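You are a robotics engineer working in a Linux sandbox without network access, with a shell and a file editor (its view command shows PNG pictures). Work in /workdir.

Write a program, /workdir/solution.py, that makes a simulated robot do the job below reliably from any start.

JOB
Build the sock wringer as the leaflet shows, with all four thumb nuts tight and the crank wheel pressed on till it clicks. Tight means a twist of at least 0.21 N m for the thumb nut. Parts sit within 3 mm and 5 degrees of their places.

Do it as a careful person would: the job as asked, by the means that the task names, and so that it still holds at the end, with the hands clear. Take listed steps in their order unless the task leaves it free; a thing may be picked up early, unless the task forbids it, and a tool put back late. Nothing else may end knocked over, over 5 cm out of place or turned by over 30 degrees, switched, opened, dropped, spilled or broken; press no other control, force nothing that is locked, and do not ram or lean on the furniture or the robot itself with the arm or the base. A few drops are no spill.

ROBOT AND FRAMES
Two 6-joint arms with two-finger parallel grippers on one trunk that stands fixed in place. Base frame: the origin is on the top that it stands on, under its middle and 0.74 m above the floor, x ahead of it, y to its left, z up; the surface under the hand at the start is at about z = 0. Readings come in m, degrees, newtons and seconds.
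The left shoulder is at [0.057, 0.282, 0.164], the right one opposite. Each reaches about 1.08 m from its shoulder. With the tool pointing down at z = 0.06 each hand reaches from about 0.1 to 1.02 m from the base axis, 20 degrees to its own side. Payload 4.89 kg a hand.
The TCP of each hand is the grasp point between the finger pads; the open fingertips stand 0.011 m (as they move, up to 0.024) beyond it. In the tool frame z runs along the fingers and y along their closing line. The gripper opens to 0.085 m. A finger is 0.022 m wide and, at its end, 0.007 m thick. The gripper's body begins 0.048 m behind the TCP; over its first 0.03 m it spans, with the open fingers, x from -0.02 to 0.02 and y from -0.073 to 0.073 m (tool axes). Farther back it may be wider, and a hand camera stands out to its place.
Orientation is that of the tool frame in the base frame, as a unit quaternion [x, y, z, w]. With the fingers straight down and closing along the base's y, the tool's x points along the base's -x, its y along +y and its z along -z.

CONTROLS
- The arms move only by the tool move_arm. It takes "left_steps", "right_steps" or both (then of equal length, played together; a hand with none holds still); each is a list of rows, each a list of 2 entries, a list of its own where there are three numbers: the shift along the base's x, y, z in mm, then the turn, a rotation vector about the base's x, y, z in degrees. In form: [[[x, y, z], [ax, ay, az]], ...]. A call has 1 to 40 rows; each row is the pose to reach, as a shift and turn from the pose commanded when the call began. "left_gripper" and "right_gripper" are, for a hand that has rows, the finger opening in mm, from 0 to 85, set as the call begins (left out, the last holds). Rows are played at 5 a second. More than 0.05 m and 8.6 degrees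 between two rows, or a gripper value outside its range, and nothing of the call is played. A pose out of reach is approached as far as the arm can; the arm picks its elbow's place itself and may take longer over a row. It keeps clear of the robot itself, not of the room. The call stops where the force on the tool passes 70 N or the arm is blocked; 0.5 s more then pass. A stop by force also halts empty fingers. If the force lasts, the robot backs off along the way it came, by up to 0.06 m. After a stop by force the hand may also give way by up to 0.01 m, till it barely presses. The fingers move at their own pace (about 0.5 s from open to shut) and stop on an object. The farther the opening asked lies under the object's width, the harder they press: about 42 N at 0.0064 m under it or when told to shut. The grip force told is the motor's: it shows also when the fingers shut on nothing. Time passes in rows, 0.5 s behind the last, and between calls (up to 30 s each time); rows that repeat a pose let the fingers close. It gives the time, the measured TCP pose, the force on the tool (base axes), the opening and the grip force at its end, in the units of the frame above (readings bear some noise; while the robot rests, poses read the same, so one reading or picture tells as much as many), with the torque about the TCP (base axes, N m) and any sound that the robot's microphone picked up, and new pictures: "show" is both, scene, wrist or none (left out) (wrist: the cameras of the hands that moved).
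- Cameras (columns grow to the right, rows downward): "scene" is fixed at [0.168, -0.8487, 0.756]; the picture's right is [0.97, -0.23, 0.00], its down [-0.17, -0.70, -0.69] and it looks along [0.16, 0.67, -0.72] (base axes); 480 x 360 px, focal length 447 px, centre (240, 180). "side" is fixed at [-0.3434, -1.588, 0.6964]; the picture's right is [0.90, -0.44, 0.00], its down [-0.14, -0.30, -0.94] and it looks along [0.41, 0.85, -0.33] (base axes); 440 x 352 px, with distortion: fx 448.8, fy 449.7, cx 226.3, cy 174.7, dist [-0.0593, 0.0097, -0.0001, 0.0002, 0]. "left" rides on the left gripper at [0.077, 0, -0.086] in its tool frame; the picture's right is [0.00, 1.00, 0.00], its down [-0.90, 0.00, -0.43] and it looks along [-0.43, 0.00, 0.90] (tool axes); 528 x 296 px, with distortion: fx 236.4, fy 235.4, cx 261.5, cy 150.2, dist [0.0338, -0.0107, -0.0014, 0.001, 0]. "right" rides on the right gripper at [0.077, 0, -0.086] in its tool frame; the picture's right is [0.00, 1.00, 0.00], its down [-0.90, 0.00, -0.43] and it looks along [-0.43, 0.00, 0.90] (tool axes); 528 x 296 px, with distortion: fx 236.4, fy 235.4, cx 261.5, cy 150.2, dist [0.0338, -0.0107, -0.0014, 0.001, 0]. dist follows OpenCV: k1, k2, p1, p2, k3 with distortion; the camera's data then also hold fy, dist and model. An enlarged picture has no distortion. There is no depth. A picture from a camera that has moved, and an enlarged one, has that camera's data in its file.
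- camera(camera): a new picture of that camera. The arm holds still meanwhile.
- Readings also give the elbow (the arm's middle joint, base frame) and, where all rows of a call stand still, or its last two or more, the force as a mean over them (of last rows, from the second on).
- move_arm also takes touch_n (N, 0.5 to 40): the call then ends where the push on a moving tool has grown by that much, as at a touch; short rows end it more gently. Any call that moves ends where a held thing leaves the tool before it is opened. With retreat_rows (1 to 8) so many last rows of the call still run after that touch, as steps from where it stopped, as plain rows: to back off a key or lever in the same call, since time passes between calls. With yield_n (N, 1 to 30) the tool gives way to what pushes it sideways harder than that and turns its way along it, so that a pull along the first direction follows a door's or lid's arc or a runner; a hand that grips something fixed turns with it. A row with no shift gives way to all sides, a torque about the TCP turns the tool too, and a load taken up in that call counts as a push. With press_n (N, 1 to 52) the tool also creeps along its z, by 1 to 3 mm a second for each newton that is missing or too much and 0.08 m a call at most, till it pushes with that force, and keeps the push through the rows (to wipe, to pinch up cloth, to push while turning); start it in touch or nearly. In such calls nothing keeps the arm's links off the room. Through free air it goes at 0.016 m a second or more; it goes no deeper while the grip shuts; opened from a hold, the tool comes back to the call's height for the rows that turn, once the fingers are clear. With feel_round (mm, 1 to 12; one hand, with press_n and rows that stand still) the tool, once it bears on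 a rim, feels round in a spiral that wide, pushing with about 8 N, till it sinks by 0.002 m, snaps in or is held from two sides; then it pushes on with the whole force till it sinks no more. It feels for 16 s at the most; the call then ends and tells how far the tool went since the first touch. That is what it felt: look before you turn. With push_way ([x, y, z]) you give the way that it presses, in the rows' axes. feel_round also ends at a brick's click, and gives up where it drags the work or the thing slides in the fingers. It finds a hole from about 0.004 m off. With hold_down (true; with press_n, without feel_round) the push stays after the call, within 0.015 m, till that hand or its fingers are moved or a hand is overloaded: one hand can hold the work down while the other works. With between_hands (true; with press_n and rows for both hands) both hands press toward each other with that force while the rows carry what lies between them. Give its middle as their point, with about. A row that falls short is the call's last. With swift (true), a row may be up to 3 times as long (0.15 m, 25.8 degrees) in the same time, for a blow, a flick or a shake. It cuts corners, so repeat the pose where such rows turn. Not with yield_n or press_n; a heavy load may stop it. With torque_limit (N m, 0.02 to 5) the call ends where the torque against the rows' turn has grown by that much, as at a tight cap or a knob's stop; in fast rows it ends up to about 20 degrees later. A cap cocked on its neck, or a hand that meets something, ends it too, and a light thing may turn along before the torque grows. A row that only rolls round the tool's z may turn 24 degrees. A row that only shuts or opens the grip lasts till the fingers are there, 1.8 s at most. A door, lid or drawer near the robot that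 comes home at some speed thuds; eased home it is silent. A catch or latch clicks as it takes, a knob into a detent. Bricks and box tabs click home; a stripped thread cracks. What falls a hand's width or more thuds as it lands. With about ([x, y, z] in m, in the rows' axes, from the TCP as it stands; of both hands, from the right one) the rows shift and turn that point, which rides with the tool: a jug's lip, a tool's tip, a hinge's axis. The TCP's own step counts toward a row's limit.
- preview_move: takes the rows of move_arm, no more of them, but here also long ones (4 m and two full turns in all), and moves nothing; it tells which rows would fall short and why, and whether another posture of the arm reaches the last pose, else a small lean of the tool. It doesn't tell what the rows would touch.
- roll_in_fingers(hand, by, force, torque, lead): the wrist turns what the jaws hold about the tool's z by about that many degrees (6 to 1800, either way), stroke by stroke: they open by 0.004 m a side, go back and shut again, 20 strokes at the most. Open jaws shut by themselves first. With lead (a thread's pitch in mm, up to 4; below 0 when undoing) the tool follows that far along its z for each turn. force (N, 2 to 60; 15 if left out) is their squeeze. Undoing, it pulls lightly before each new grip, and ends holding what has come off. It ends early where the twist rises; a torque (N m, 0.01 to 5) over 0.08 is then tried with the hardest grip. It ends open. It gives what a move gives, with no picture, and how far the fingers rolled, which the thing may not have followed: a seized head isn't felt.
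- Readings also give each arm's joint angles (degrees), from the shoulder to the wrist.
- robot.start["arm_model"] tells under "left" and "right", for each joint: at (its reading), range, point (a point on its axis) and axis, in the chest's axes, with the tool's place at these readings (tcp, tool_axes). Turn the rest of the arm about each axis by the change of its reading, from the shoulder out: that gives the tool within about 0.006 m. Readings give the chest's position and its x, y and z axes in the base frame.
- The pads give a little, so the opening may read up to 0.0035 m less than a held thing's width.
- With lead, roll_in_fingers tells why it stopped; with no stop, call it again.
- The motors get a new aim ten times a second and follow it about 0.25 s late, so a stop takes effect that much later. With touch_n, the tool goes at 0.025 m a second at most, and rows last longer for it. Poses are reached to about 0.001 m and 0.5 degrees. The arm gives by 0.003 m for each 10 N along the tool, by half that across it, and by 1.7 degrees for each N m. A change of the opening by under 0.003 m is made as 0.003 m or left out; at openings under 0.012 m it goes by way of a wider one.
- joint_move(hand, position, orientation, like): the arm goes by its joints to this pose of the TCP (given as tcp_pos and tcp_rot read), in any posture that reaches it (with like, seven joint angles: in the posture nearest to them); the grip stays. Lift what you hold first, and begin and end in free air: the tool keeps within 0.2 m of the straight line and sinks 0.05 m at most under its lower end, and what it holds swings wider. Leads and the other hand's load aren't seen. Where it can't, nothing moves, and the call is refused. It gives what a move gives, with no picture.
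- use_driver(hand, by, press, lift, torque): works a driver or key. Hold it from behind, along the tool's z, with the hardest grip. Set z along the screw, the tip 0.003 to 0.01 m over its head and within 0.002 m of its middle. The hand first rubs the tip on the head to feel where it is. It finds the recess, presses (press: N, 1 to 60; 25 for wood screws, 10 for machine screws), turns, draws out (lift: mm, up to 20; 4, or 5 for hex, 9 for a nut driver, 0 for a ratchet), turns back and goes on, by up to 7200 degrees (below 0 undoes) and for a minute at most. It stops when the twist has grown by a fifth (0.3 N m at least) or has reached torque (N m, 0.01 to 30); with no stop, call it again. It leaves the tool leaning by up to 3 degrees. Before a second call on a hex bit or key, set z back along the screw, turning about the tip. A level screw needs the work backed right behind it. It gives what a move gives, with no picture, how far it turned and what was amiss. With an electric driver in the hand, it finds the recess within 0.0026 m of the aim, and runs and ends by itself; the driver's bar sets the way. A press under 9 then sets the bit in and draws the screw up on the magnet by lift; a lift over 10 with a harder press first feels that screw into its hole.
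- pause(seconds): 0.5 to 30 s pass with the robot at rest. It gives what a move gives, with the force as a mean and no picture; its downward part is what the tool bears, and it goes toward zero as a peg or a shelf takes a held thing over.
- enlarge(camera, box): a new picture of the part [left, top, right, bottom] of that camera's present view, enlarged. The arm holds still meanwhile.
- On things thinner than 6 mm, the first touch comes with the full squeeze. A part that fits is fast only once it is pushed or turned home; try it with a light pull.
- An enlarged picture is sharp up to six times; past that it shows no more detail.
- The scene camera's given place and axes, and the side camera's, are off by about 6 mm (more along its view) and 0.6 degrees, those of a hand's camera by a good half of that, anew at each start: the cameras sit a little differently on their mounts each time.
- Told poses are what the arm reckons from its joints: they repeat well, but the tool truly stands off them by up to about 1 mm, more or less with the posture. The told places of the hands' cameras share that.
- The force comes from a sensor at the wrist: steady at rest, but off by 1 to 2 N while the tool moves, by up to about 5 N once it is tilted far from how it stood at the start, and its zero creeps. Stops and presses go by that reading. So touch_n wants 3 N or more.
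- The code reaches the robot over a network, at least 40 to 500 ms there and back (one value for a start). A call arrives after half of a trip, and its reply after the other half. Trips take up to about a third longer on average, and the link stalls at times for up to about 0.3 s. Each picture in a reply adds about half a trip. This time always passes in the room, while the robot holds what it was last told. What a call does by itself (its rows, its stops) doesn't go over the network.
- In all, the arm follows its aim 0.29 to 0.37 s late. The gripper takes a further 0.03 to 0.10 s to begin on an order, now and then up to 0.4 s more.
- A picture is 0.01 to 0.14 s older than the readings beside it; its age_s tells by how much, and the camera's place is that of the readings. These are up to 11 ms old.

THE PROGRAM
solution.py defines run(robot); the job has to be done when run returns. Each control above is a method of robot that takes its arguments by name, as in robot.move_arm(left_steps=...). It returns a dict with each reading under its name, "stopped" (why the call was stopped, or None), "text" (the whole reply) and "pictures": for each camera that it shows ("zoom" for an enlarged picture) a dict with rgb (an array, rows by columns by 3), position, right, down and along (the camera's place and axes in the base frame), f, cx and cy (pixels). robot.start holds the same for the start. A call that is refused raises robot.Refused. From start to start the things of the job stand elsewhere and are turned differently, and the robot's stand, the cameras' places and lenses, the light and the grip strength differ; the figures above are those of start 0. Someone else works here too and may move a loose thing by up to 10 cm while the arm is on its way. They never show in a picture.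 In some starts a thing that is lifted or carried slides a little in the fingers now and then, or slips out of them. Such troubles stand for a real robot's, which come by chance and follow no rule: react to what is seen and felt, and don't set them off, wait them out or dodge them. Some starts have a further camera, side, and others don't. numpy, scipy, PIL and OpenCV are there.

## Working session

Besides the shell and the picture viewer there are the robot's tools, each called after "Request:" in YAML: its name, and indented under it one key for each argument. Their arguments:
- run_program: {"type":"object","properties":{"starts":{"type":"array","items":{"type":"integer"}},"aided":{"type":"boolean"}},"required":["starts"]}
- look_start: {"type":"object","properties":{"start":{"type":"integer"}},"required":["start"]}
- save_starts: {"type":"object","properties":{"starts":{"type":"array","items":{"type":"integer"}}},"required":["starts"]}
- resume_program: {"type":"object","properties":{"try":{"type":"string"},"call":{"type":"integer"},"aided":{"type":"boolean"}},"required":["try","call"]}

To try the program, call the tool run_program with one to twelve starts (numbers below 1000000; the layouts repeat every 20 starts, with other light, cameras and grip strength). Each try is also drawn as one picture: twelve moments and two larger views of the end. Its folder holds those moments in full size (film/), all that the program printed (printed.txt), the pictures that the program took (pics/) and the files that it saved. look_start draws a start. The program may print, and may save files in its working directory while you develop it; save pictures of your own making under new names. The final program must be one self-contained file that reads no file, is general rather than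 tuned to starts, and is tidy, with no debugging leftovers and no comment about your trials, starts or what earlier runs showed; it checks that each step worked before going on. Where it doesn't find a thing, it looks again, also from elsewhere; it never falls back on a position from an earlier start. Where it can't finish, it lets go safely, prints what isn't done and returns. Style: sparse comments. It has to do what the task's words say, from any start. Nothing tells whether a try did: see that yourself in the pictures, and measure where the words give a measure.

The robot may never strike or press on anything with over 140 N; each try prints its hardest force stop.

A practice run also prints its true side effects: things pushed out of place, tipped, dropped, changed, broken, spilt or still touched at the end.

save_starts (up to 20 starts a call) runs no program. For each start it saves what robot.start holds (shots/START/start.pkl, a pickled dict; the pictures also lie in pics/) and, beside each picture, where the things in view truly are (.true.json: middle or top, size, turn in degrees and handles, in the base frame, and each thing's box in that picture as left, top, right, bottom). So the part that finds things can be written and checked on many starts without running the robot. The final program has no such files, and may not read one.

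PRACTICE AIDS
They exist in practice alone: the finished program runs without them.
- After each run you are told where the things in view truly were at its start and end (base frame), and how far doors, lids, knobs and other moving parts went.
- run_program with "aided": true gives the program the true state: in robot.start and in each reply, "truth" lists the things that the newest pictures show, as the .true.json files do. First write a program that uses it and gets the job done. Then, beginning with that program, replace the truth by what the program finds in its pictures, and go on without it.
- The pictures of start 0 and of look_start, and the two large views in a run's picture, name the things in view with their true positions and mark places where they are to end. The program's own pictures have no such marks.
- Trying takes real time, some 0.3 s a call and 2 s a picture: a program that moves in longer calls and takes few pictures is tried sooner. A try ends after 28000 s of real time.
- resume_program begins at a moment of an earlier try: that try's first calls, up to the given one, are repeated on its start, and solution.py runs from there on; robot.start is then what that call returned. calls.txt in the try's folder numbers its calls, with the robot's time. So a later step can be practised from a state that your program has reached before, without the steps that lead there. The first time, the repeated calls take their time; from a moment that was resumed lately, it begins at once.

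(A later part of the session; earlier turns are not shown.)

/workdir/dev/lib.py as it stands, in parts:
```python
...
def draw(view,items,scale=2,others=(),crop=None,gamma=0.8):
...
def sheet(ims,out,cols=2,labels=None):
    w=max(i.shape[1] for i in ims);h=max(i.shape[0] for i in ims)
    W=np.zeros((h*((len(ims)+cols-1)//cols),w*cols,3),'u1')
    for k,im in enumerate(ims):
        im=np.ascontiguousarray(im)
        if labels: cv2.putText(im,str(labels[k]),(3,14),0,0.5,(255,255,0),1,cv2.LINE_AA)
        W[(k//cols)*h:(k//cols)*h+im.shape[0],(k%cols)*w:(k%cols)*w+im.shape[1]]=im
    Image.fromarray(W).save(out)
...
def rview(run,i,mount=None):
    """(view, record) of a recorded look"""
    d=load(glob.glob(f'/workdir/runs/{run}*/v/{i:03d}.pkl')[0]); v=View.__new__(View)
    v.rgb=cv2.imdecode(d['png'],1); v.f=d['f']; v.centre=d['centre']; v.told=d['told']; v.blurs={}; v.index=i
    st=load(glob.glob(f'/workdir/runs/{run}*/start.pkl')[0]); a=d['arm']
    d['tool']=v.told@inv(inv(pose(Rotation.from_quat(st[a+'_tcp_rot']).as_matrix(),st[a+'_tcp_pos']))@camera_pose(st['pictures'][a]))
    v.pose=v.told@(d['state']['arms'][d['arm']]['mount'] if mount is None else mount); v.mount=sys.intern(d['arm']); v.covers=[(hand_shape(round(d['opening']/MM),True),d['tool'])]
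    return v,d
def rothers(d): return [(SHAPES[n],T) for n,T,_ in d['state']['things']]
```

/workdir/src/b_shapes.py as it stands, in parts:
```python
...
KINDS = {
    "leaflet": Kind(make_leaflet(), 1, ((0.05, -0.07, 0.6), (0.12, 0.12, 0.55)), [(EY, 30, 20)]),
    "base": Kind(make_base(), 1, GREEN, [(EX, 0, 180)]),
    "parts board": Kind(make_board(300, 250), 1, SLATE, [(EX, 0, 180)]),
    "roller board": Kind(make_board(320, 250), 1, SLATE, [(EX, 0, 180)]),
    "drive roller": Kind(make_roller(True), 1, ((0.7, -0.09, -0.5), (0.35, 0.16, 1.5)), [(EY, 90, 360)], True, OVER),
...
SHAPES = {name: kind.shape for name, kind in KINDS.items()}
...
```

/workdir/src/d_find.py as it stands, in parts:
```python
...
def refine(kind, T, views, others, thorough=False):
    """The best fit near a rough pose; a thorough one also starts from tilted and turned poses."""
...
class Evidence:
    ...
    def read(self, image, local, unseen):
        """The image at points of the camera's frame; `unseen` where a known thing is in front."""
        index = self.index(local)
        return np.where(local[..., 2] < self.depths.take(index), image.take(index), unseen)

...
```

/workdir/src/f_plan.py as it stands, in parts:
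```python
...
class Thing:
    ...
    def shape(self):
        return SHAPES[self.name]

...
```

Request:
run_program:
  starts: [42,44,55,41,46,53,49,57]

```text
start 42: the program ran to its end; ended at 1024 s after 696 calls; force stops 0; side effects: none; picture: runs/030_start42/film.png
truly, at the start (base frame, m): wringer base middle [0.396, -0.067, 0.069], turned 90.0 degrees; bearing block middle [0.39, 0.393, 0.025], turned 160.0 degrees; rubber spring middle [0.318, 0.378, 0.016], turned -180.0 degrees; bearing block middle [0.464, 0.407, 0.009], turned -79.0 degrees; rubber spring middle [0.432, 0.263, 0.016], turned -10.0 degrees; bearing block middle [0.445, 0.228, 0.027], turned -90.0 degrees; rubber spring middle [0.353, 0.261, 0.016], turned 102.0 degrees; bearing block middle [0.421, 0.147, 0.027], turned -42.0 degrees; rubber spring middle [0.306, 0.245, 0.016], turned 141.0 degrees; keeper plate middle [0.311, 0.333, 0.013], turned -72.0 degrees; keeper plate middle [0.345, 0.195, 0.013], turned 0.0 degrees; lower roller middle [0.222, -0.325, 0.026], turned -180.0 degrees; drive roller middle [0.29, -0.333, 0.026], turned -180.0 degrees; top bridge middle [0.378, -0.325, 0.019], turned -90.0 degrees; drip tray middle [0.509, -0.316, 0.013], turned -10.0 degrees; thumb nut middle [0.228, 0.356, 0.016], turned 26.0 degrees
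truly, at the end (base frame, m): wringer base middle [0.396, -0.067, 0.069], turned 90.0 degrees; bearing block middle [0.395, 0.013, 0.071], turned 90.0 degrees; rubber spring middle [0.367, -0.148, 0.108], turned 117.0 degrees; bearing block middle [0.397, -0.147, 0.071], turned -90.0 degrees; rubber spring middle [0.366, 0.013, 0.108], turned -85.0 degrees; bearing block middle [0.396, 0.012, 0.034], turned -90.0 degrees; rubber spring middle [0.426, -0.147, 0.108], turned 43.0 degrees; bearing block middle [0.396, -0.147, 0.034], turned -90.0 degrees; rubber spring middle [0.424, 0.013, 0.108], turned 127.0 degrees; keeper plate middle [0.396, -0.147, 0.095], turned -90.0 degrees; keeper plate middle [0.396, 0.013, 0.095], turned -89.0 degrees; lower roller middle [0.396, -0.067, 0.046], turned -180.0 degrees; drive roller middle [0.396, -0.059, 0.083], turned -180.0 degrees; top bridge middle [0.378, -0.325, 0.019], turned -90.0 degrees; drip tray middle [0.395, -0.068, 0.021], turned 90.0 degrees; thumb nut middle [0.228, 0.356, 0.016], turned 26.0 degrees
892 s: no way to take the bridge was found
936 s: no way to take the bridge was found
980 s: no way to take the bridge was found
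1023 s: no way to take the bridge was found
ABORT
calls 696 sim 1023 real 2124 cpu 146

start 44: the program ran to its end; ended at 901 s after 650 calls; force stops 0; side effects: none; picture: runs/030_start44/film.png
truly, at the start (base frame, m): wringer base middle [0.35, -0.035, 0.069], turned -80.0 degrees; bearing block middle [0.501, 0.378, 0.026], turned -62.0 degrees; rubber spring middle [0.246, 0.351, 0.016], turned -38.0 degrees; bearing block middle [0.391, 0.377, 0.027], turned 141.0 degrees; rubber spring middle [0.377, 0.281, 0.016], turned -84.0 degrees; bearing block middle [0.499, 0.283, 0.026], turned 59.0 degrees; rubber spring middle [0.374, 0.11, 0.008], turned 10.0 degrees; bearing block middle [0.443, 0.141, 0.027], turned -130.0 degrees; rubber spring middle [0.306, 0.281, 0.016], turned 14.0 degrees; keeper plate middle [0.314, 0.374, 0.013], turned -167.0 degrees; keeper plate middle [0.345, 0.195, 0.013], turned 0.0 degrees; lower roller middle [0.222, -0.325, 0.026], turned 180.0 degrees; drive roller middle [0.29, -0.333, 0.026], turned 180.0 degrees; top bridge middle [0.378, -0.325, 0.019], turned -90.0 degrees; drip tray middle [0.477, -0.285, 0.013], turned -90.0 degrees; thumb nut middle [0.187, 0.355, 0.011], turned 138.0 degrees
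truly, at the end (base frame, m): wringer base middle [0.35, -0.035, 0.069], turned -80.0 degrees; bearing block middle [0.363, -0.114, 0.034], turned -80.0 degrees; rubber spring middle [0.392, -0.109, 0.108], turned -72.0 degrees; bearing block middle [0.337, 0.044, 0.071], turned 100.0 degrees; rubber spring middle [0.308, 0.039, 0.108], turned -148.0 degrees; bearing block middle [0.364, -0.114, 0.071], turned 100.0 degrees; rubber spring middle [0.335, -0.118, 0.108], turned 43.0 degrees; bearing block middle [0.337, 0.044, 0.034], turned -80.0 degrees; rubber spring middle [0.365, 0.049, 0.108], turned -19.0 degrees; keeper plate middle [0.364, -0.114, 0.095], turned 100.0 degrees; keeper plate middle [0.337, 0.044, 0.095], turned -80.0 degrees; lower roller middle [0.349, -0.035, 0.046], turned 10.0 degrees; drive roller middle [0.351, -0.042, 0.083], turned 10.0 degrees; top bridge middle [0.378, -0.325, 0.019], turned -90.0 degrees; drip tray middle [0.349, -0.035, 0.021], turned -81.0 degrees; thumb nut middle [0.186, 0.355, 0.011], turned 138.0 degrees
738 s: no clear way was found
824 s: no way to take the bridge was found
849 s: no way to take the bridge was found
875 s: no way to take the bridge was found
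900 s: no way to take the bridge was found
ABORT
calls 650 sim 900 real 1977 cpu 138

start 55: the program ran to its end; ended at 916 s after 708 calls; force stops 0; side effects: none; picture: runs/030_start55/film.png
truly, at the start (base frame, m): wringer base middle [0.365, -0.114, 0.069], turned -4.0 degrees; bearing block middle [0.45, 0.268, 0.027], turned -178.0 degrees; rubber spring middle [0.388, 0.296, 0.008], turned 175.0 degrees; bearing block middle [0.268, 0.291, 0.025], turned -177.0 degrees; rubber spring middle [0.202, 0.289, 0.008], turned -76.0 degrees; bearing block middle [0.49, 0.164, 0.027], turned 135.0 degrees; rubber spring middle [0.306, 0.126, 0.016], turned -61.0 degrees; bearing block middle [0.474, 0.042, 0.027], turned 150.0 degrees; rubber spring middle [0.313, 0.229, 0.016], turned 96.0 degrees; keeper plate middle [0.405, 0.135, 0.013], turned -156.0 degrees; keeper plate middle [0.345, 0.095, 0.013], turned 0.0 degrees; lower roller middle [0.222, -0.425, 0.026], turned 180.0 degrees; drive roller middle [0.29, -0.433, 0.026], turned 180.0 degrees; top bridge middle [0.378, -0.425, 0.019], turned -90.0 degrees; drip tray middle [0.477, -0.385, 0.013], turned -90.0 degrees; thumb nut middle [0.064, 0.25, 0.008], turned 124.0 degrees
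truly, at the end (base frame, m): wringer base middle [0.365, -0.114, 0.069], turned -4.0 degrees; bearing block middle [0.285, -0.109, 0.034], turned 177.0 degrees; rubber spring middle [0.286, -0.079, 0.108], turned 19.0 degrees; bearing block middle [0.445, -0.118, 0.071], turned 177.0 degrees; rubber spring middle [0.202, 0.289, 0.008], turned -76.0 degrees; bearing block middle [0.284, -0.109, 0.071], turned -4.0 degrees; rubber spring middle [0.283, -0.137, 0.108], turned -58.0 degrees; bearing block middle [0.445, -0.118, 0.034], turned 177.0 degrees; rubber spring middle [0.446, -0.09, 0.108], turned 64.0 degrees; keeper plate middle [0.445, -0.119, 0.095], turned 177.0 degrees; keeper plate middle [0.285, -0.109, 0.095], turned -3.0 degrees; lower roller middle [0.365, -0.114, 0.046], turned 87.0 degrees; drive roller middle [0.357, -0.113, 0.083], turned -93.0 degrees; top bridge middle [0.378, -0.425, 0.019], turned -90.0 degrees; drip tray middle [0.365, -0.113, 0.021], turned -4.0 degrees; thumb nut middle [0.064, 0.25, 0.008], turned 124.0 degrees
343 s: no clear way was found
381 s: no clear way was found
798 s: no way to take the spring was found
838 s: no way to take the spring was found
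877 s: no way to take the spring was found
915 s: no way to take the spring was found
ABORT
calls 708 sim 915 real 2094 cpu 173

start 41: the program ran to its end; ended at 1486 s after 980 calls; force stops 1, the hardest at 70 N; side effects: none; picture: runs/030_start41/film.png
truly, at the start (base frame, m): wringer base middle [0.389, -0.146, 0.069], turned 89.0 degrees; bearing block middle [0.425, 0.279, 0.027], turned -128.0 degrees; rubber spring middle [0.293, 0.136, 0.016], turned -120.0 degrees; bearing block middle [0.457, 0.195, 0.027], turned -68.0 degrees; rubber spring middle [0.294, 0.186, 0.016], turned 93.0 degrees; bearing block middle [0.413, 0.132, 0.027], turned 106.0 degrees; rubber spring middle [0.362, 0.293, 0.008], turned -178.0 degrees; bearing block middle [0.445, 0.074, 0.027], turned -90.0 degrees; rubber spring middle [0.33, 0.012, 0.008], turned 8.0 degrees; keeper plate middle [0.319, 0.264, 0.013], turned -5.0 degrees; keeper plate middle [0.345, 0.095, 0.013], turned 0.0 degrees; lower roller middle [0.222, -0.425, 0.026], turned 180.0 degrees; drive roller middle [0.29, -0.433, 0.026], turned 180.0 degrees; top bridge middle [0.378, -0.425, 0.019], turned -90.0 degrees; drip tray middle [0.477, -0.385, 0.013], turned -90.0 degrees; thumb nut middle [0.05, 0.129, 0.008], turned 19.0 degrees
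truly, at the end (base frame, m): wringer base middle [0.388, -0.146, 0.069], turned 89.0 degrees; bearing block middle [0.387, -0.226, 0.071], turned -91.0 degrees; rubber spring middle [0.36, -0.065, 0.108], turned -175.0 degrees; bearing block middle [0.388, -0.226, 0.034], turned -91.0 degrees; rubber spring middle [0.416, -0.227, 0.108], turned 48.0 degrees; bearing block middle [0.389, -0.066, 0.071], turned 89.0 degrees; rubber spring middle [0.418, -0.065, 0.108], turned -173.0 degrees; bearing block middle [0.39, -0.066, 0.034], turned -91.0 degrees; rubber spring middle [0.358, -0.226, 0.108], turned 66.0 degrees; keeper plate middle [0.389, -0.065, 0.095], turned -91.0 degrees; keeper plate middle [0.387, -0.226, 0.095], turned -91.0 degrees; lower roller middle [0.388, -0.145, 0.046], turned -1.0 degrees; drive roller middle [0.388, -0.138, 0.083], turned -1.0 degrees; top bridge middle [0.388, -0.145, 0.127], turned -90.0 degrees; drip tray middle [0.388, -0.146, 0.021], turned -91.0 degrees; thumb nut middle [0.358, -0.225, 0.139], turned 34.0 degrees
100 s: the tray slipped out of the fingers
1167 s: the nut is not where it was
calls 980 sim 1486 real 3551 cpu 205

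start 46: the program ran to its end; ended at 1394 s after 786 calls; force stops 0; side effects: none; picture: runs/030_start46/film.png
truly, at the start (base frame, m): wringer base middle [0.342, -0.099, 0.069], turned -89.0 degrees; bearing block middle [0.532, 0.283, 0.009], turned 179.0 degrees; rubber spring middle [0.379, 0.152, 0.016], turned -153.0 degrees; bearing block middle [0.445, 0.182, 0.027], turned -90.0 degrees; rubber spring middle [0.275, 0.276, 0.016], turned -121.0 degrees; bearing block middle [0.445, 0.128, 0.027], turned -90.0 degrees; rubber spring middle [0.38, 0.294, 0.008], turned 4.0 degrees; bearing block middle [0.463, 0.038, 0.027], turned 90.0 degrees; rubber spring middle [0.284, 0.223, 0.016], turned 63.0 degrees; keeper plate middle [0.36, 0.218, 0.013], turned 26.0 degrees; keeper plate middle [0.345, 0.095, 0.013], turned 0.0 degrees; lower roller middle [0.222, -0.425, 0.026], turned -180.0 degrees; drive roller middle [0.29, -0.433, 0.026], turned -180.0 degrees; top bridge middle [0.378, -0.425, 0.019], turned -90.0 degrees; drip tray middle [0.477, -0.385, 0.013], turned -90.0 degrees; thumb nut middle [0.125, 0.284, 0.008], turned 105.0 degrees
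truly, at the end (base frame, m): wringer base middle [0.342, -0.102, 0.069], turned -89.0 degrees; bearing block middle [0.344, -0.183, 0.071], turned 91.0 degrees; rubber spring middle [0.311, -0.023, 0.108], turned 131.0 degrees; bearing block middle [0.341, -0.022, 0.034], turned -89.0 degrees; rubber spring middle [0.373, -0.181, 0.108], turned -164.0 degrees; bearing block middle [0.344, -0.183, 0.034], turned -89.0 degrees; rubber spring middle [0.315, -0.183, 0.108], turned 53.0 degrees; bearing block middle [0.34, -0.023, 0.071], turned 92.0 degrees; rubber spring middle [0.369, -0.021, 0.108], turned 33.0 degrees; keeper plate middle [0.34, -0.022, 0.095], turned -88.0 degrees; keeper plate middle [0.344, -0.183, 0.095], turned -89.0 degrees; lower roller middle [0.343, -0.102, 0.046], turned -179.0 degrees; drive roller middle [0.342, -0.095, 0.083], turned -179.0 degrees; top bridge middle [0.342, -0.102, 0.127], turned -89.0 degrees; drip tray middle [0.342, -0.103, 0.021], turned -89.0 degrees; thumb nut middle [0.315, -0.183, 0.139], turned 31.0 degrees
calls 786 sim 1393 real 3409 cpu 164

start 53: the program ran to its end; ended at 1533 s after 833 calls; force stops 0; side effects: none; picture: runs/030_start53/film.png
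truly, at the start (base frame, m): wringer base middle [0.377, -0.132, 0.069], turned -97.0 degrees; bearing block middle [0.41, 0.243, 0.027], turned -143.0 degrees; rubber spring middle [0.341, 0.177, 0.016], turned -56.0 degrees; bearing block middle [0.445, 0.182, 0.027], turned -90.0 degrees; rubber spring middle [0.343, 0.297, 0.008], turned -180.0 degrees; bearing block middle [0.445, 0.128, 0.027], turned -90.0 degrees; rubber spring middle [0.333, 0.234, 0.016], turned -29.0 degrees; bearing block middle [0.448, 0.064, 0.027], turned -2.0 degrees; rubber spring middle [0.279, 0.068, 0.016], turned -90.0 degrees; keeper plate middle [0.473, 0.277, 0.013], turned 6.0 degrees; keeper plate middle [0.345, 0.095, 0.013], turned 0.0 degrees; lower roller middle [0.222, -0.425, 0.026], turned 180.0 degrees; drive roller middle [0.29, -0.433, 0.026], turned 180.0 degrees; top bridge middle [0.378, -0.425, 0.019], turned -90.0 degrees; drip tray middle [0.477, -0.385, 0.013], turned -90.0 degrees; thumb nut middle [0.155, 0.265, 0.008], turned 167.0 degrees
truly, at the end (base frame, m): wringer base middle [0.376, -0.135, 0.069], turned -97.0 degrees; bearing block middle [0.387, -0.056, 0.034], turned -97.0 degrees; rubber spring middle [0.396, -0.218, 0.108], turned -113.0 degrees; bearing block middle [0.368, -0.215, 0.034], turned -97.0 degrees; bearing block middle [0.367, -0.216, 0.071], turned -97.0 degrees; rubber spring middle [0.338, -0.211, 0.108], turned -67.0 degrees; bearing block middle [0.387, -0.057, 0.071], turned 83.0 degrees; rubber spring middle [0.357, -0.052, 0.108], turned -142.0 degrees; keeper plate middle [0.386, -0.056, 0.095], turned -97.0 degrees; keeper plate middle [0.367, -0.216, 0.095], turned -97.0 degrees; lower roller middle [0.378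, -0.135, 0.046], turned 173.0 degrees; drive roller middle [0.378, -0.13, 0.083], turned 173.0 degrees; top bridge middle [0.377, -0.135, 0.127], turned -97.0 degrees; drip tray middle [0.377, -0.135, 0.021], turned -97.0 degrees; thumb nut middle [0.338, -0.211, 0.139], turned -22.0 degrees; thumb nut middle [0.415, -0.059, 0.139], turned -97.0 degrees
1450 s: stopped in row 6 (left hand): the held thing left the tool; the commanded pose is now the measured one
calls 833 sim 1533 real 3423 cpu 181

start 49: the program ran to its end; ended at 270 s after 177 calls; force stops 0; side effects: none; picture: runs/030_start49/film.png
truly, at the start (base frame, m): wringer base middle [0.345, -0.03, 0.069], turned -90.0 degrees; bearing block middle [0.445, 0.336, 0.027], turned -90.0 degrees; rubber spring middle [0.296, 0.259, 0.016], turned -11.0 degrees; bearing block middle [0.445, 0.282, 0.027], turned -90.0 degrees; rubber spring middle [0.403, 0.375, 0.016], turned 102.0 degrees; bearing block middle [0.445, 0.228, 0.027], turned -90.0 degrees; rubber spring middle [0.461, 0.114, 0.008], turned -4.0 degrees; bearing block middle [0.429, 0.147, 0.027], turned 8.0 degrees; rubber spring middle [0.279, 0.168, 0.016], turned -90.0 degrees; keeper plate middle [0.362, 0.306, 0.013], turned -27.0 degrees; keeper plate middle [0.345, 0.195, 0.013], turned 0.0 degrees; lower roller middle [0.222, -0.325, 0.026], turned 180.0 degrees; drive roller middle [0.29, -0.333, 0.026], turned 180.0 degrees; top bridge middle [0.378, -0.325, 0.019], turned -90.0 degrees; drip tray middle [0.512, -0.32, 0.013], turned -167.0 degrees; thumb nut middle [0.189, 0.379, 0.012], turned -94.0 degrees
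truly, at the end (base frame, m): wringer base middle [0.345, -0.03, 0.069], turned -90.0 degrees; bearing block middle [0.445, 0.336, 0.027], turned -90.0 degrees; rubber spring middle [0.296, 0.259, 0.016], turned -11.0 degrees; bearing block middle [0.445, 0.282, 0.027], turned -90.0 degrees; rubber spring middle [0.403, 0.375, 0.016], turned 102.0 degrees; bearing block middle [0.445, 0.228, 0.027], turned -90.0 degrees; rubber spring middle [0.461, 0.114, 0.008], turned -4.0 degrees; bearing block middle [0.429, 0.147, 0.027], turned 8.0 degrees; rubber spring middle [0.279, 0.168, 0.016], turned -90.0 degrees; keeper plate middle [0.362, 0.306, 0.013], turned -27.0 degrees; keeper plate middle [0.345, 0.195, 0.013], turned 0.0 degrees; lower roller middle [0.222, -0.325, 0.026], turned 180.0 degrees; drive roller middle [0.29, -0.333, 0.026], turned 180.0 degrees; top bridge middle [0.378, -0.325, 0.019], turned -90.0 degrees; drip tray middle [0.512, -0.32, 0.013], turned -167.0 degrees; thumb nut middle [0.189, 0.379, 0.012], turned -94.0 degrees
Stopped: a pose is out of reach. Not done: drip tray, lower blocks, lower roller, upper blocks, drive roller, keeper plates, springs, top bridge, thumb nuts, crank wheel, crank's click.
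calls 177 sim 270 real 804 cpu 223

start 57: the program ran to its end; ended at 922 s after 604 calls; force stops 0; side effects: none; picture: runs/030_start57/film.png
truly, at the start (base frame, m): wringer base middle [0.345, -0.13, 0.069], turned -90.0 degrees; bearing block middle [0.445, 0.236, 0.027], turned -90.0 degrees; rubber spring middle [0.262, 0.245, 0.016], turned -49.0 degrees; bearing block middle [0.466, 0.294, 0.024], turned 114.0 degrees; rubber spring middle [0.318, 0.243, 0.016], turned 51.0 degrees; bearing block middle [0.445, 0.128, 0.027], turned -90.0 degrees; rubber spring middle [0.493, 0.035, 0.016], turned -27.0 degrees; bearing block middle [0.445, 0.074, 0.027], turned -90.0 degrees; rubber spring middle [0.372, 0.245, 0.016], turned 0.0 degrees; keeper plate middle [0.348, 0.19, 0.013], turned -95.0 degrees; keeper plate middle [0.345, 0.095, 0.013], turned 0.0 degrees; lower roller middle [0.222, -0.425, 0.026], turned 180.0 degrees; drive roller middle [0.29, -0.433, 0.026], turned 180.0 degrees; top bridge middle [0.378, -0.425, 0.019], turned -90.0 degrees; drip tray middle [0.477, -0.385, 0.013], turned -90.0 degrees; thumb nut middle [0.223, 0.245, 0.016], turned -90.0 degrees
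truly, at the end (base frame, m): wringer base middle [0.345, -0.13, 0.069], turned -90.0 degrees; bearing block middle [0.346, -0.05, 0.034], turned -90.0 degrees; rubber spring middle [0.316, -0.21, 0.108], turned -93.0 degrees; bearing block middle [0.345, -0.211, 0.071], turned 90.0 degrees; rubber spring middle [0.374, -0.05, 0.108], turned 22.0 degrees; bearing block middle [0.345, -0.21, 0.034], turned -90.0 degrees; rubber spring middle [0.316, -0.05, 0.108], turned -85.0 degrees; bearing block middle [0.345, -0.05, 0.071], turned -90.0 degrees; rubber spring middle [0.375, -0.21, 0.108], turned -75.0 degrees; keeper plate middle [0.346, -0.05, 0.095], turned -90.0 degrees; keeper plate middle [0.345, -0.21, 0.095], turned -90.0 degrees; lower roller middle [0.345, -0.131, 0.046], turned 0.0 degrees; drive roller middle [0.345, -0.122, 0.083], turned 0.0 degrees; top bridge middle [0.378, -0.425, 0.019], turned -90.0 degrees; drip tray middle [0.345, -0.13, 0.021], turned -90.0 degrees; thumb nut middle [0.223, 0.245, 0.016], turned -90.0 degrees
825 s: no way to take the bridge was found
857 s: no way to take the bridge was found
889 s: no way to take the bridge was found
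920 s: no way to take the bridge was found
ABORT
calls 604 sim 920 real 2069 cpu 123
```

```bash
cd /workdir; cat dev/lg.sh; echo; W=200 dev/lg.sh 030_start49 | head -70
```

```text
#!/bin/bash
# lg.sh RUN [pattern] : the log without tracebacks
grep -v '^ *File\|^    [a-z~^ ]*[~^]\|^    [a-z]\|^$' /workdir/runs/$1*/log.txt | sed 's/ypr//g; s/  */ /g; s/\[ /[/g; s/ \]/]/g' | cut -c1-${W:-220}

 4 3.1 pads d[1.17 1.16 -7.22] r[-0.05 0.46 0.02] 0.76
 8 7.5 pads d[-0.79 -2.97 -4.64] r[-0.1 0.24 0.04] 0.89
 48 39.5 detect leaflet [3] 0.0s ..
 48 39.5 detect base [4, 5, 6, 7] 2.9s [Fit(0.38/0.28 n507 [346.6 -31.1 -0.] [-89.9 0. 0.])]
 48 39.5 detect parts board [4, 5, 6, 7] 1.9s [Fit(0.72/0.82 n113 [344.3 254.8 4.] [-0.1 -0. -0.])]
 48 39.5 detect roller board [4, 5, 6, 7] 1.8s [Fit(0.60/0.58 n186 [351.2 -335.2 4.] [-0.1 -0. -0.])]
 48 39.5 detect drive roller [4, 5, 6, 7] 1.1s [Fit(0.76/0.87 n281 [291. -325.1 25.2] [-177.3 87.1 -87.1])]
 48 39.5 detect lower roller [4, 5, 6, 7] 1.6s [Fit(0.90/0.22 n141 [223.4 -323.9 27.5] [36. 89.6 126.2])]
 48 39.5 detect bridge [4, 5, 6, 7] 2.9s [Fit(0.70/0.54 n457 [378.8 -325.1 12.7] [-90.1 -0. 0.1])]
 48 39.5 detect tray [4, 5, 6, 7] 2.5s [Fit(0.50/0.72 n86 [547.1 113.7 6.2] [-89.3 3.4 13.8])]
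 48 39.5 detect block [4, 5, 6, 7] 8.4s [Fit(0.93/0.95 n96 [429.2 147.2 27.5] [-82. 0.1 0.4]), Fit(0.92/0.94 n96 [444.6 227.9 28.1] [0.1 1.3 -0.]), Fit(0.89/0.95 n142 [444.9 282. 27.7] [-0. 0. 0.4]), 
 48 39.5 detect crank [4, 5, 6, 7] 47.9s [Fit(0.25/0.98 n107 [80.9 26.8 18.4] [-93.1 -26.1 5.9])]
 48 39.5 detect nut [4, 5, 6, 7] 2.6s [Fit(0.88/0.98 n57 [223.2 225.7 15.2] [3.1 -3.8 2.7]), Fit(0.85/1.00 n82 [222.7 285.2 15.4] [0. 0. -0.1]), Fit(0.73/0.87 n90 [188.8 379.6 10.9] [165. 44.6 0.9]), 
 48 39.5 detect spring [4, 5, 6, 7] 1.7s [Fit(0.86/0.94 n104 [278.9 168.4 15.5] [-2.3 -0.2 2.4]), Fit(0.85/0.95 n110 [295.8 259. 15.4] [-2.8 0.5 -1.1]), Fit(0.85/0.70 n54 [403. 375.1 15.3] [-0.9 -0.3 
 48 39.5 detect plate [4, 5, 6, 7] 14.9s [Fit(0.90/0.94 n180 [361.9 306.4 11.] [62.7 0.1 -1.3]), Fit(0.88/0.94 n195 [345. 195. 11.6] [-90. 0.1 2.1])]
 48 39.5 locate crank [4, 5] 3.1s Fit(0.71/0.76 n176 [477.6 -420.5 26.1] [-89.4 -0.2 0.6])
 48 39.5 search [leaflet, base] ..
 57 80.3 refine update nut [8] Fit(0.54/0.27 n86 [224.9 284.7 15.4] [0. -0.1 -2.5]) d[2.18 -0.54 -0.06] r[-2.54 -0.13 0.]
 57 80.3 refine update nut [8] Fit(0.54/0.27 n86 [224.9 284.7 15.4] [0. -0.1 -2.5]) d[2.18 -0.54 -0.06] r[-2.54 -0.13 0.]
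 57 80.3 refine update nut [8] Fit(0.02/0.01 n96 [188.6 379.7 11.5] [163.7 44.4 0.9]) d[-0.18 0.24 0.18] r[-0.53 0.39 -0.61]
 57 80.3 refine update nut [8] Fit(0.02/0.01 n96 [188.6 379.7 11.5] [163.7 44.4 0.9]) d[-0.18 0.24 0.18] r[-0.53 0.39 -0.61]
 57 80.3 refine update spring [8] Fit(0.60/0.00 n58 [280.4 167.9 15.8] [0.2 1.3 -2.9]) d[1.52 -0.16 -0.17] r[-2.86 1.31 0.26]
 57 80.3 refine update spring [8] Fit(0.60/0.00 n58 [280.4 167.9 15.8] [0.2 1.3 -2.9]) d[1.52 -0.16 -0.17] r[-2.86 1.31 0.26]
 57 80.3 refine update spring [8] Fit(0.55/0.01 n57 [297.7 259.1 16.] [0.3 0.9 -2.]) d[1.81 -0.01 -0.] r[-2.05 0.91 0.27]
 57 80.3 refine update spring [8] Fit(0.56/0.08 n57 [297.7 259.1 16.] [20.2 1.4 -1.6]) d[1.82 0.01 -0.02] r[-1.85 1.14 20.23]
 57 80.3 detect nut [8] 0.6s [Fit(0.54/0.27 n86 [225. 284.9 15.] [0. -0.3 -2.5]), Fit(0.38/0.44 n85 [298. 260.2 15.9] [0. -0.1 3.1])]
 57 80.3 detect spring [8] 0.2s [Fit(0.60/0.00 n58 [280.6 168.1 15.5] [0. 1.3 -2.5]), Fit(0.55/0.01 n57 [297.9 259.4 15.5] [0. 0.6 -1.8])]
 57 80.3 locate nut [8] 1.5s Fit(0.45/0.65 n65 [114.3 -412.5 31.3] [-44.5 65.2 168.4])
 57 80.3 locate spring [8] 1.5s Fit(0.30/0.72 n63 [277.5 -373.2 47.7] [-19.8 -12.8 -31.6])
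 65 89.7 refine update lower roller [9] Fit(0.59/0.07 n124 [223.2 -324.8 27.4] [-89.9 89.6 0.5]) d[0.19 -0.06 1.54] r[-0.39 -0. -0.25]
 65 89.7 refine update plate [9] Fit(0.33/0.98 n133 [347. 195.1 13.6] [-90.2 -0.1 -0.6]) d[2.08 -0.07 0.64] r[-0.06 0.6 -0.27]
 65 89.7 refine update plate [9] Fit(0.37/0.98 n113 [347.2 195. 13.7] [-90.3 -0.3 5.4]) d[2.25 -0.14 0.65] r[-0.33 -5.4 -0.34]
 65 89.7 detect lower roller [9] 0.7s [Fit(0.42/0.89 n88 [104.6 -655.6 18.] [0.4 88.6 -0.5])]
 65 89.7 detect nut [9] 1.0s [Fit(0.37/0.96 n54 [53.9 -646.5 12.6] [-90.1 48.3 180.]), Fit(0.34/0.99 n49 [57.9 -675.4 14.9] [-105. 44.5 179.6])]
 65 89.7 detect spring [9] 0.8s [Fit(0.37/0.96 n42 [361.8 -655.5 11.7] [-45.2 45.6 -0.3]), Fit(0.34/0.91 n42 [378.9 -674.4 8.2] [-136.9 69.6 179.2])]
 65 89.7 detect plate [9] 4.1s [Fit(0.30/0.96 n68 [236.3 -296. 9.2] [-85.3 -1.5 -1.3])]
 65 89.7 locate lower roller [9] 1.5s Fit(0.43/0.88 n87 [99.6 -665.1 7.2] [-95.9 33.1 -94.4])
 65 89.7 locate nut [9] 1.5s Fit(0.34/0.95 n64 [57.8 -647.4 11.3] [37.3 -34.8 -143.3])
 65 89.7 locate spring [9] 1.3s Fit(0.33/0.98 n42 [323. -629.8 33.5] [-8.6 9.3 47.8])
 65 89.7 locate plate [9] 1.4s Fit(0.43/0.99 n73 [232.5 -299.4 58.8] [-96. -39.2 98.8])
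 74 110.8 refine update nut [10] Fit(0.57/0.79 n96 [371.5 123.4 11.8] [-88.7 39.2 0.8]) d[-2.05 0.69 0.1] r[0.4 -0.58 -0.48]
 74 110.8 refine update nut [10] Fit(0.57/0.82 n96 [371.4 123.4 11.8] [-114. 36.8 -14.9]) d[-2.11 0.66 0.09] r[0.31 11.95 -16.06]
 74 110.8 refine update spring [10] Fit(0.31/0.53 n45 [458.3 112.8 8.9] [-5.2 85.6 2.9]) d[-2.75 -0.97 -0.01] r[-0.27 -4.38 -3.19]
 74 110.8 refine update spring [10] Fit(0.46/0.55 n36 [460.3 112.7 9.2] [-54.7 63.2 -45.7]) d[-0.8 -1. 0.32] r[-21.33 -16.3 -4.]
 74 110.8 detect lower roller [10] 0.1s ..
 74 110.8 detect nut [10] 0.6s [Fit(0.80/0.93 n84 [223. 285.5 15.4] [0. -0.1 -0.]), Fit(0.71/0.93 n92 [189.2 379.4 11.6] [165. 44.4 -0.4])]
 74 110.8 detect spring [10] 0.4s [Fit(0.85/0.84 n55 [296. 259.3 15.3] [-0.2 -0.4 1.]), Fit(0.90/0.76 n55 [279. 167.8 14.9] [-1.7 -0.7 0.3]), Fit(0.69/0.38 n63 [460.8 115.2 8.3] [-9.8 84.1 84.3])]
 74 110.8 detect plate [10] 2.3s [Fit(0.88/0.87 n98 [345.2 195.4 12.6] [-90. -0.1 3.8])]
 74 110.8 locate lower roller [10] 2.0s Fit(0.42/0.07 n128 [348.6 143.4 55.2] [-157.1 35. -132.6])
 83 124.3 detect lower roller [11] 0.7s [Fit(0.31/0.84 n116 [335.9 -664. 17.7] [-97.1 79.9 -96.8])]
 83 124.3 locate lower roller [11] 1.5s Fit(0.33/0.93 n130 [335.2 -656. 53.9] [129.9 3.4 -164.7])
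 92 136.3 refine update tray [12] Fit(0.47/0.77 n114 [546.7 113.7 5.2] [-89.4 3. -0.2]) d[-0.92 -0.09 0.17] r[3.04 0.22 0.61]
 92 136.3 refine update tray [12] Fit(0.48/0.78 n86 [546.5 113. 4.9] [-89.8 0.7 10.3]) d[-1.08 -0.79 -0.15] r[0.72 -10.28 0.16]
 92 136.3 detect lower roller [12] 0.5s [Fit(0.56/0.06 n124 [553.7 -161. 18.] [-50.5 85.7 40.3])]
 92 136.3 locate lower roller [12] 1.7s Fit(0.53/0.32 n127 [604.2 154.9 52.3] [67.9 -16.2 170.6])
 132 174.4 detect leaflet [13] 0.0s ..
 132 174.4 detect base [14, 15, 16, 17] 2.3s [Fit(0.38/0.28 n506 [346.6 -31.2 -0.] [-90.1 0. 0.])]
 132 174.4 detect parts board [14, 15, 16, 17] 1.7s [Fit(0.73/0.83 n113 [344.6 254.8 4.] [-0. -0. -0.])]
 132 174.4 detect roller board [14, 15, 16, 17] 1.6s [Fit(0.55/0.58 n185 [351.1 -335.2 4.] [-0.1 -0. -0.])]
 132 174.4 detect drive roller [14, 15, 16, 17] 0.9s [Fit(0.60/0.80 n283 [290.8 -325.2 25.1] [-168.6 86.5 101.5])]
 132 174.4 detect lower roller [14, 15, 16, 17] 1.3s [Fit(0.89/0.06 n141 [223.3 -323.6 28.] [93.9 89.8 -176.])]
 132 174.4 detect bridge [14, 15, 16, 17] 2.6s [Fit(0.70/0.50 n457 [378.6 -325.1 12.7] [-90.1 -0.1 0.1])]
 132 174.4 detect tray [14, 15, 16, 17] 2.1s [Fit(0.46/0.80 n104 [546. 90.2 6.4] [-91.1 -5. -12.4])]
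 132 174.4 detect block [14, 15, 16, 17] 6.6s [Fit(0.93/0.95 n96 [429.2 147.3 27.4] [-82.1 0.1 0.3]), Fit(0.92/0.94 n96 [444.9 228.3 27.9] [0.1 0.3 0.6]), Fit(0.90/0.94 n142 [444.9 282.1 27.7] [0.1 0.
 132 174.4 detect crank [14, 15, 16, 17] 39.2s [Fit(0.20/0.97 n107 [101.5 376.3 21.3] [-5.7 -15.2 26.8])]
 132 174.4 detect nut [14, 15, 16, 17] 2.0s [Fit(0.87/0.98 n57 [223.3 225.8 15.] [-3.9 -1.6 4.6]), Fit(0.83/1.00 n82 [222.9 285. 15.7] [0.1 0.1 -0.3]), Fit(0.76/0.88 n90 [189.2 379.4 11.4] [165. 44.8 
 132 174.4 detect spring [14, 15, 16, 17] 1.2s [Fit(0.87/0.98 n89 [279.2 168.1 15.7] [-4. -1. 0.2]), Fit(0.86/0.98 n112 [295.9 259.1 15.7] [-3.2 0.4 -0.5]), Fit(0.86/0.70 n54 [403. 375.3 15.2] [0.1 -0
 132 174.4 detect plate [14, 15, 16, 17] 13.3s [Fit(0.91/0.94 n179 [362. 306.3 11.7] [62.7 0. -1.5]), Fit(0.90/0.94 n196 [345. 195.1 11.9] [-90. 0.1 1.8])]
 132 174.4 locate crank [14, 15] 3.0s Fit(0.70/0.70 n176 [477.4 -420.5 26.3] [-88.9 -0.2 0.8])
 132 174.4 search [leaflet, base] ..
```

```bash
cd /workdir; for s in 42 44 57; do grep -n "bridge" runs/030_start$s/log.txt | cut -c1-220 | head -8; echo; done
```

```text
9:  48   44.7 detect bridge [4, 5, 6, 7] 2.5s [Fit(0.82/0.95 n454 [ 378.1 -325.1   12.7] ypr[-90.    0.    0.2])]
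325: 567  874.5 advance bridge ..
326: 567  874.5   choose -> [bridge[ 378.1 -325.    13. ] ypr[-90.   0.   0.], Move(right w16 o28 rel28 drop0 cost0.58 final lean0 at [396.8 -67.2 120.9] ypr[-89.8   0.    0. ])] 0.1s
327: 567  874.5   approach bridge[ 378.1 -325.    13. ] ypr[-90.   0.   0.] Move(right w16 o28 rel28 drop0 cost0.58 final lean0 at [396.8 -67.2 120.9] ypr[-89.8   0.    0. ]) ..
328: 576  892.3     refine inspect bridge [90, 91] Fit(0.64/0.77 n385 [ 378.6 -324.    12.5] ypr[ -90.     0.2 -179.7]) d[ 0.58  1.02 -0.48] r[ -0.02 179.72   0.26]
329: 576  892.3     locate bridge [90, 91] 3.3s Fit(0.64/0.77 n385 [ 378.7 -324.    12.5] ypr[ -90.     0.2 -179.8])
333: 576  892.3 advance bridge ..
335: 576  892.3   !! advance Failure no way to take the bridge was found

9:  48   40.0 detect bridge [4, 5, 6, 7] 2.2s [Fit(0.75/0.96 n457 [ 378.2 -325.    12.7] ypr[-90.    0.1  -0.1])]
325: 545  808.7 advance bridge ..
326: 545  808.7   choose -> [bridge[ 377.6 -326.    13. ] ypr[-90.1   0.    0. ], Move(right w16 o28 rel28 drop0 cost0.60 final lean0 at [350.9 -35.6 121. ] ypr[-80.5   0.    0. ])] 0.1s
327: 545  808.7   approach bridge[ 377.6 -326.    13. ] ypr[-90.1   0.    0. ] Move(right w16 o28 rel28 drop0 cost0.60 final lean0 at [350.9 -35.6 121. ] ypr[-80.5   0.    0. ]) ..
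328: 554  824.2     refine inspect bridge [86, 87] Fit(0.71/0.79 n379 [ 377.8 -324.6   12.6] ypr[-90.    0.1 179.8]) d[ 0.25  1.45 -0.41] r[  -0.16 -179.78   -0.19]
332: 554  824.2 advance bridge ..
334: 554  824.2   !! advance Failure no way to take the bridge was found
342: 586  849.3     refine update bridge [89, 90, 91, 92] Fit(0.33/0.92 n1111 [ 379.9 -326.1   19.5] ypr[-89.6  -1.7 176.8]) d[ 0.1   2.72 -5.61] r[-1.87  2.93  0.4 ]

9:  48   49.0 detect bridge [4, 5, 6, 7] 2.1s [Fit(0.77/0.92 n454 [ 378.1 -425.2   13.2] ypr[-90.   -0.1  -0.2])]
286: 499  808.3 advance bridge ..
287: 499  808.3   choose -> [bridge[ 378.1 -425.2   13. ] ypr[-90.  -0.  -0.], Move(right w16 o28 rel28 drop0 cost0.68 final lean0 at [ 346.  -130.3  120.9] ypr[-90.4   0.    0. ])] 0.1s
288: 499  808.3   approach bridge[ 378.1 -425.2   13. ] ypr[-90.  -0.  -0.] Move(right w16 o28 rel28 drop0 cost0.68 final lean0 at [ 346.  -130.3  120.9] ypr[-90.4   0.    0. ]) ..
289: 508  825.3     refine inspect bridge [79, 80] Fit(0.78/0.86 n383 [ 377.6 -424.3   12.5] ypr[ -90.     0.3 -179.7]) d[-0.41  0.89 -0.52] r[  0.05 179.69   0.46]
293: 508  825.3 advance bridge ..
295: 508  825.3   !! advance Failure no way to take the bridge was found
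302: 540  856.6     refine update bridge [82, 83, 84, 85] Fit(0.45/0.88 n1124 [ 379.3 -425.8   18.5] ypr[ -89.7   -2.2 -179.7]) d[-0.22  2.79 -6.78] r[-2.51  0.03  0.28]
```

```bash
cd /workdir; cat > dev/t50.py <<'EOF'
exec(open('/workdir/dev/lib.py').read())
ims=[]
for run,ids in (('030_start42',(90,91)),('030_start57',(79,80))):
    for i in ids:
        v,d=rview(run,i); O=rothers(d); T=[T for n,T,_ in d['state']['things'] if n=='bridge'][0]; O=[o for o in O if o[1] is not T]
        f=refine(KINDS['bridge'],T,[v],O); print(f.support,v.rgb.shape)
        ims.append(draw(v,[(SHAPES['bridge'],f.pose)],700/v.rgb.shape[1],O))
sheet(ims,'pics/a.png',2)
ims=[cv2.resize(rview('030_start49',i)[0].rgb,None,fx=.5,fy=.5,interpolation=cv2.INTER_AREA) for i in (3,4,5,6,8,9)]
sheet(ims,'pics/b.png',2)
EOF
python3 dev/t50.py
```

```text
0.6403988897747133 (554, 527, 3)
0.6944706870328773 (554, 527, 3)
0.7009809562009448 (558, 527, 3)
0.8487814496013261 (560, 527, 3)
```

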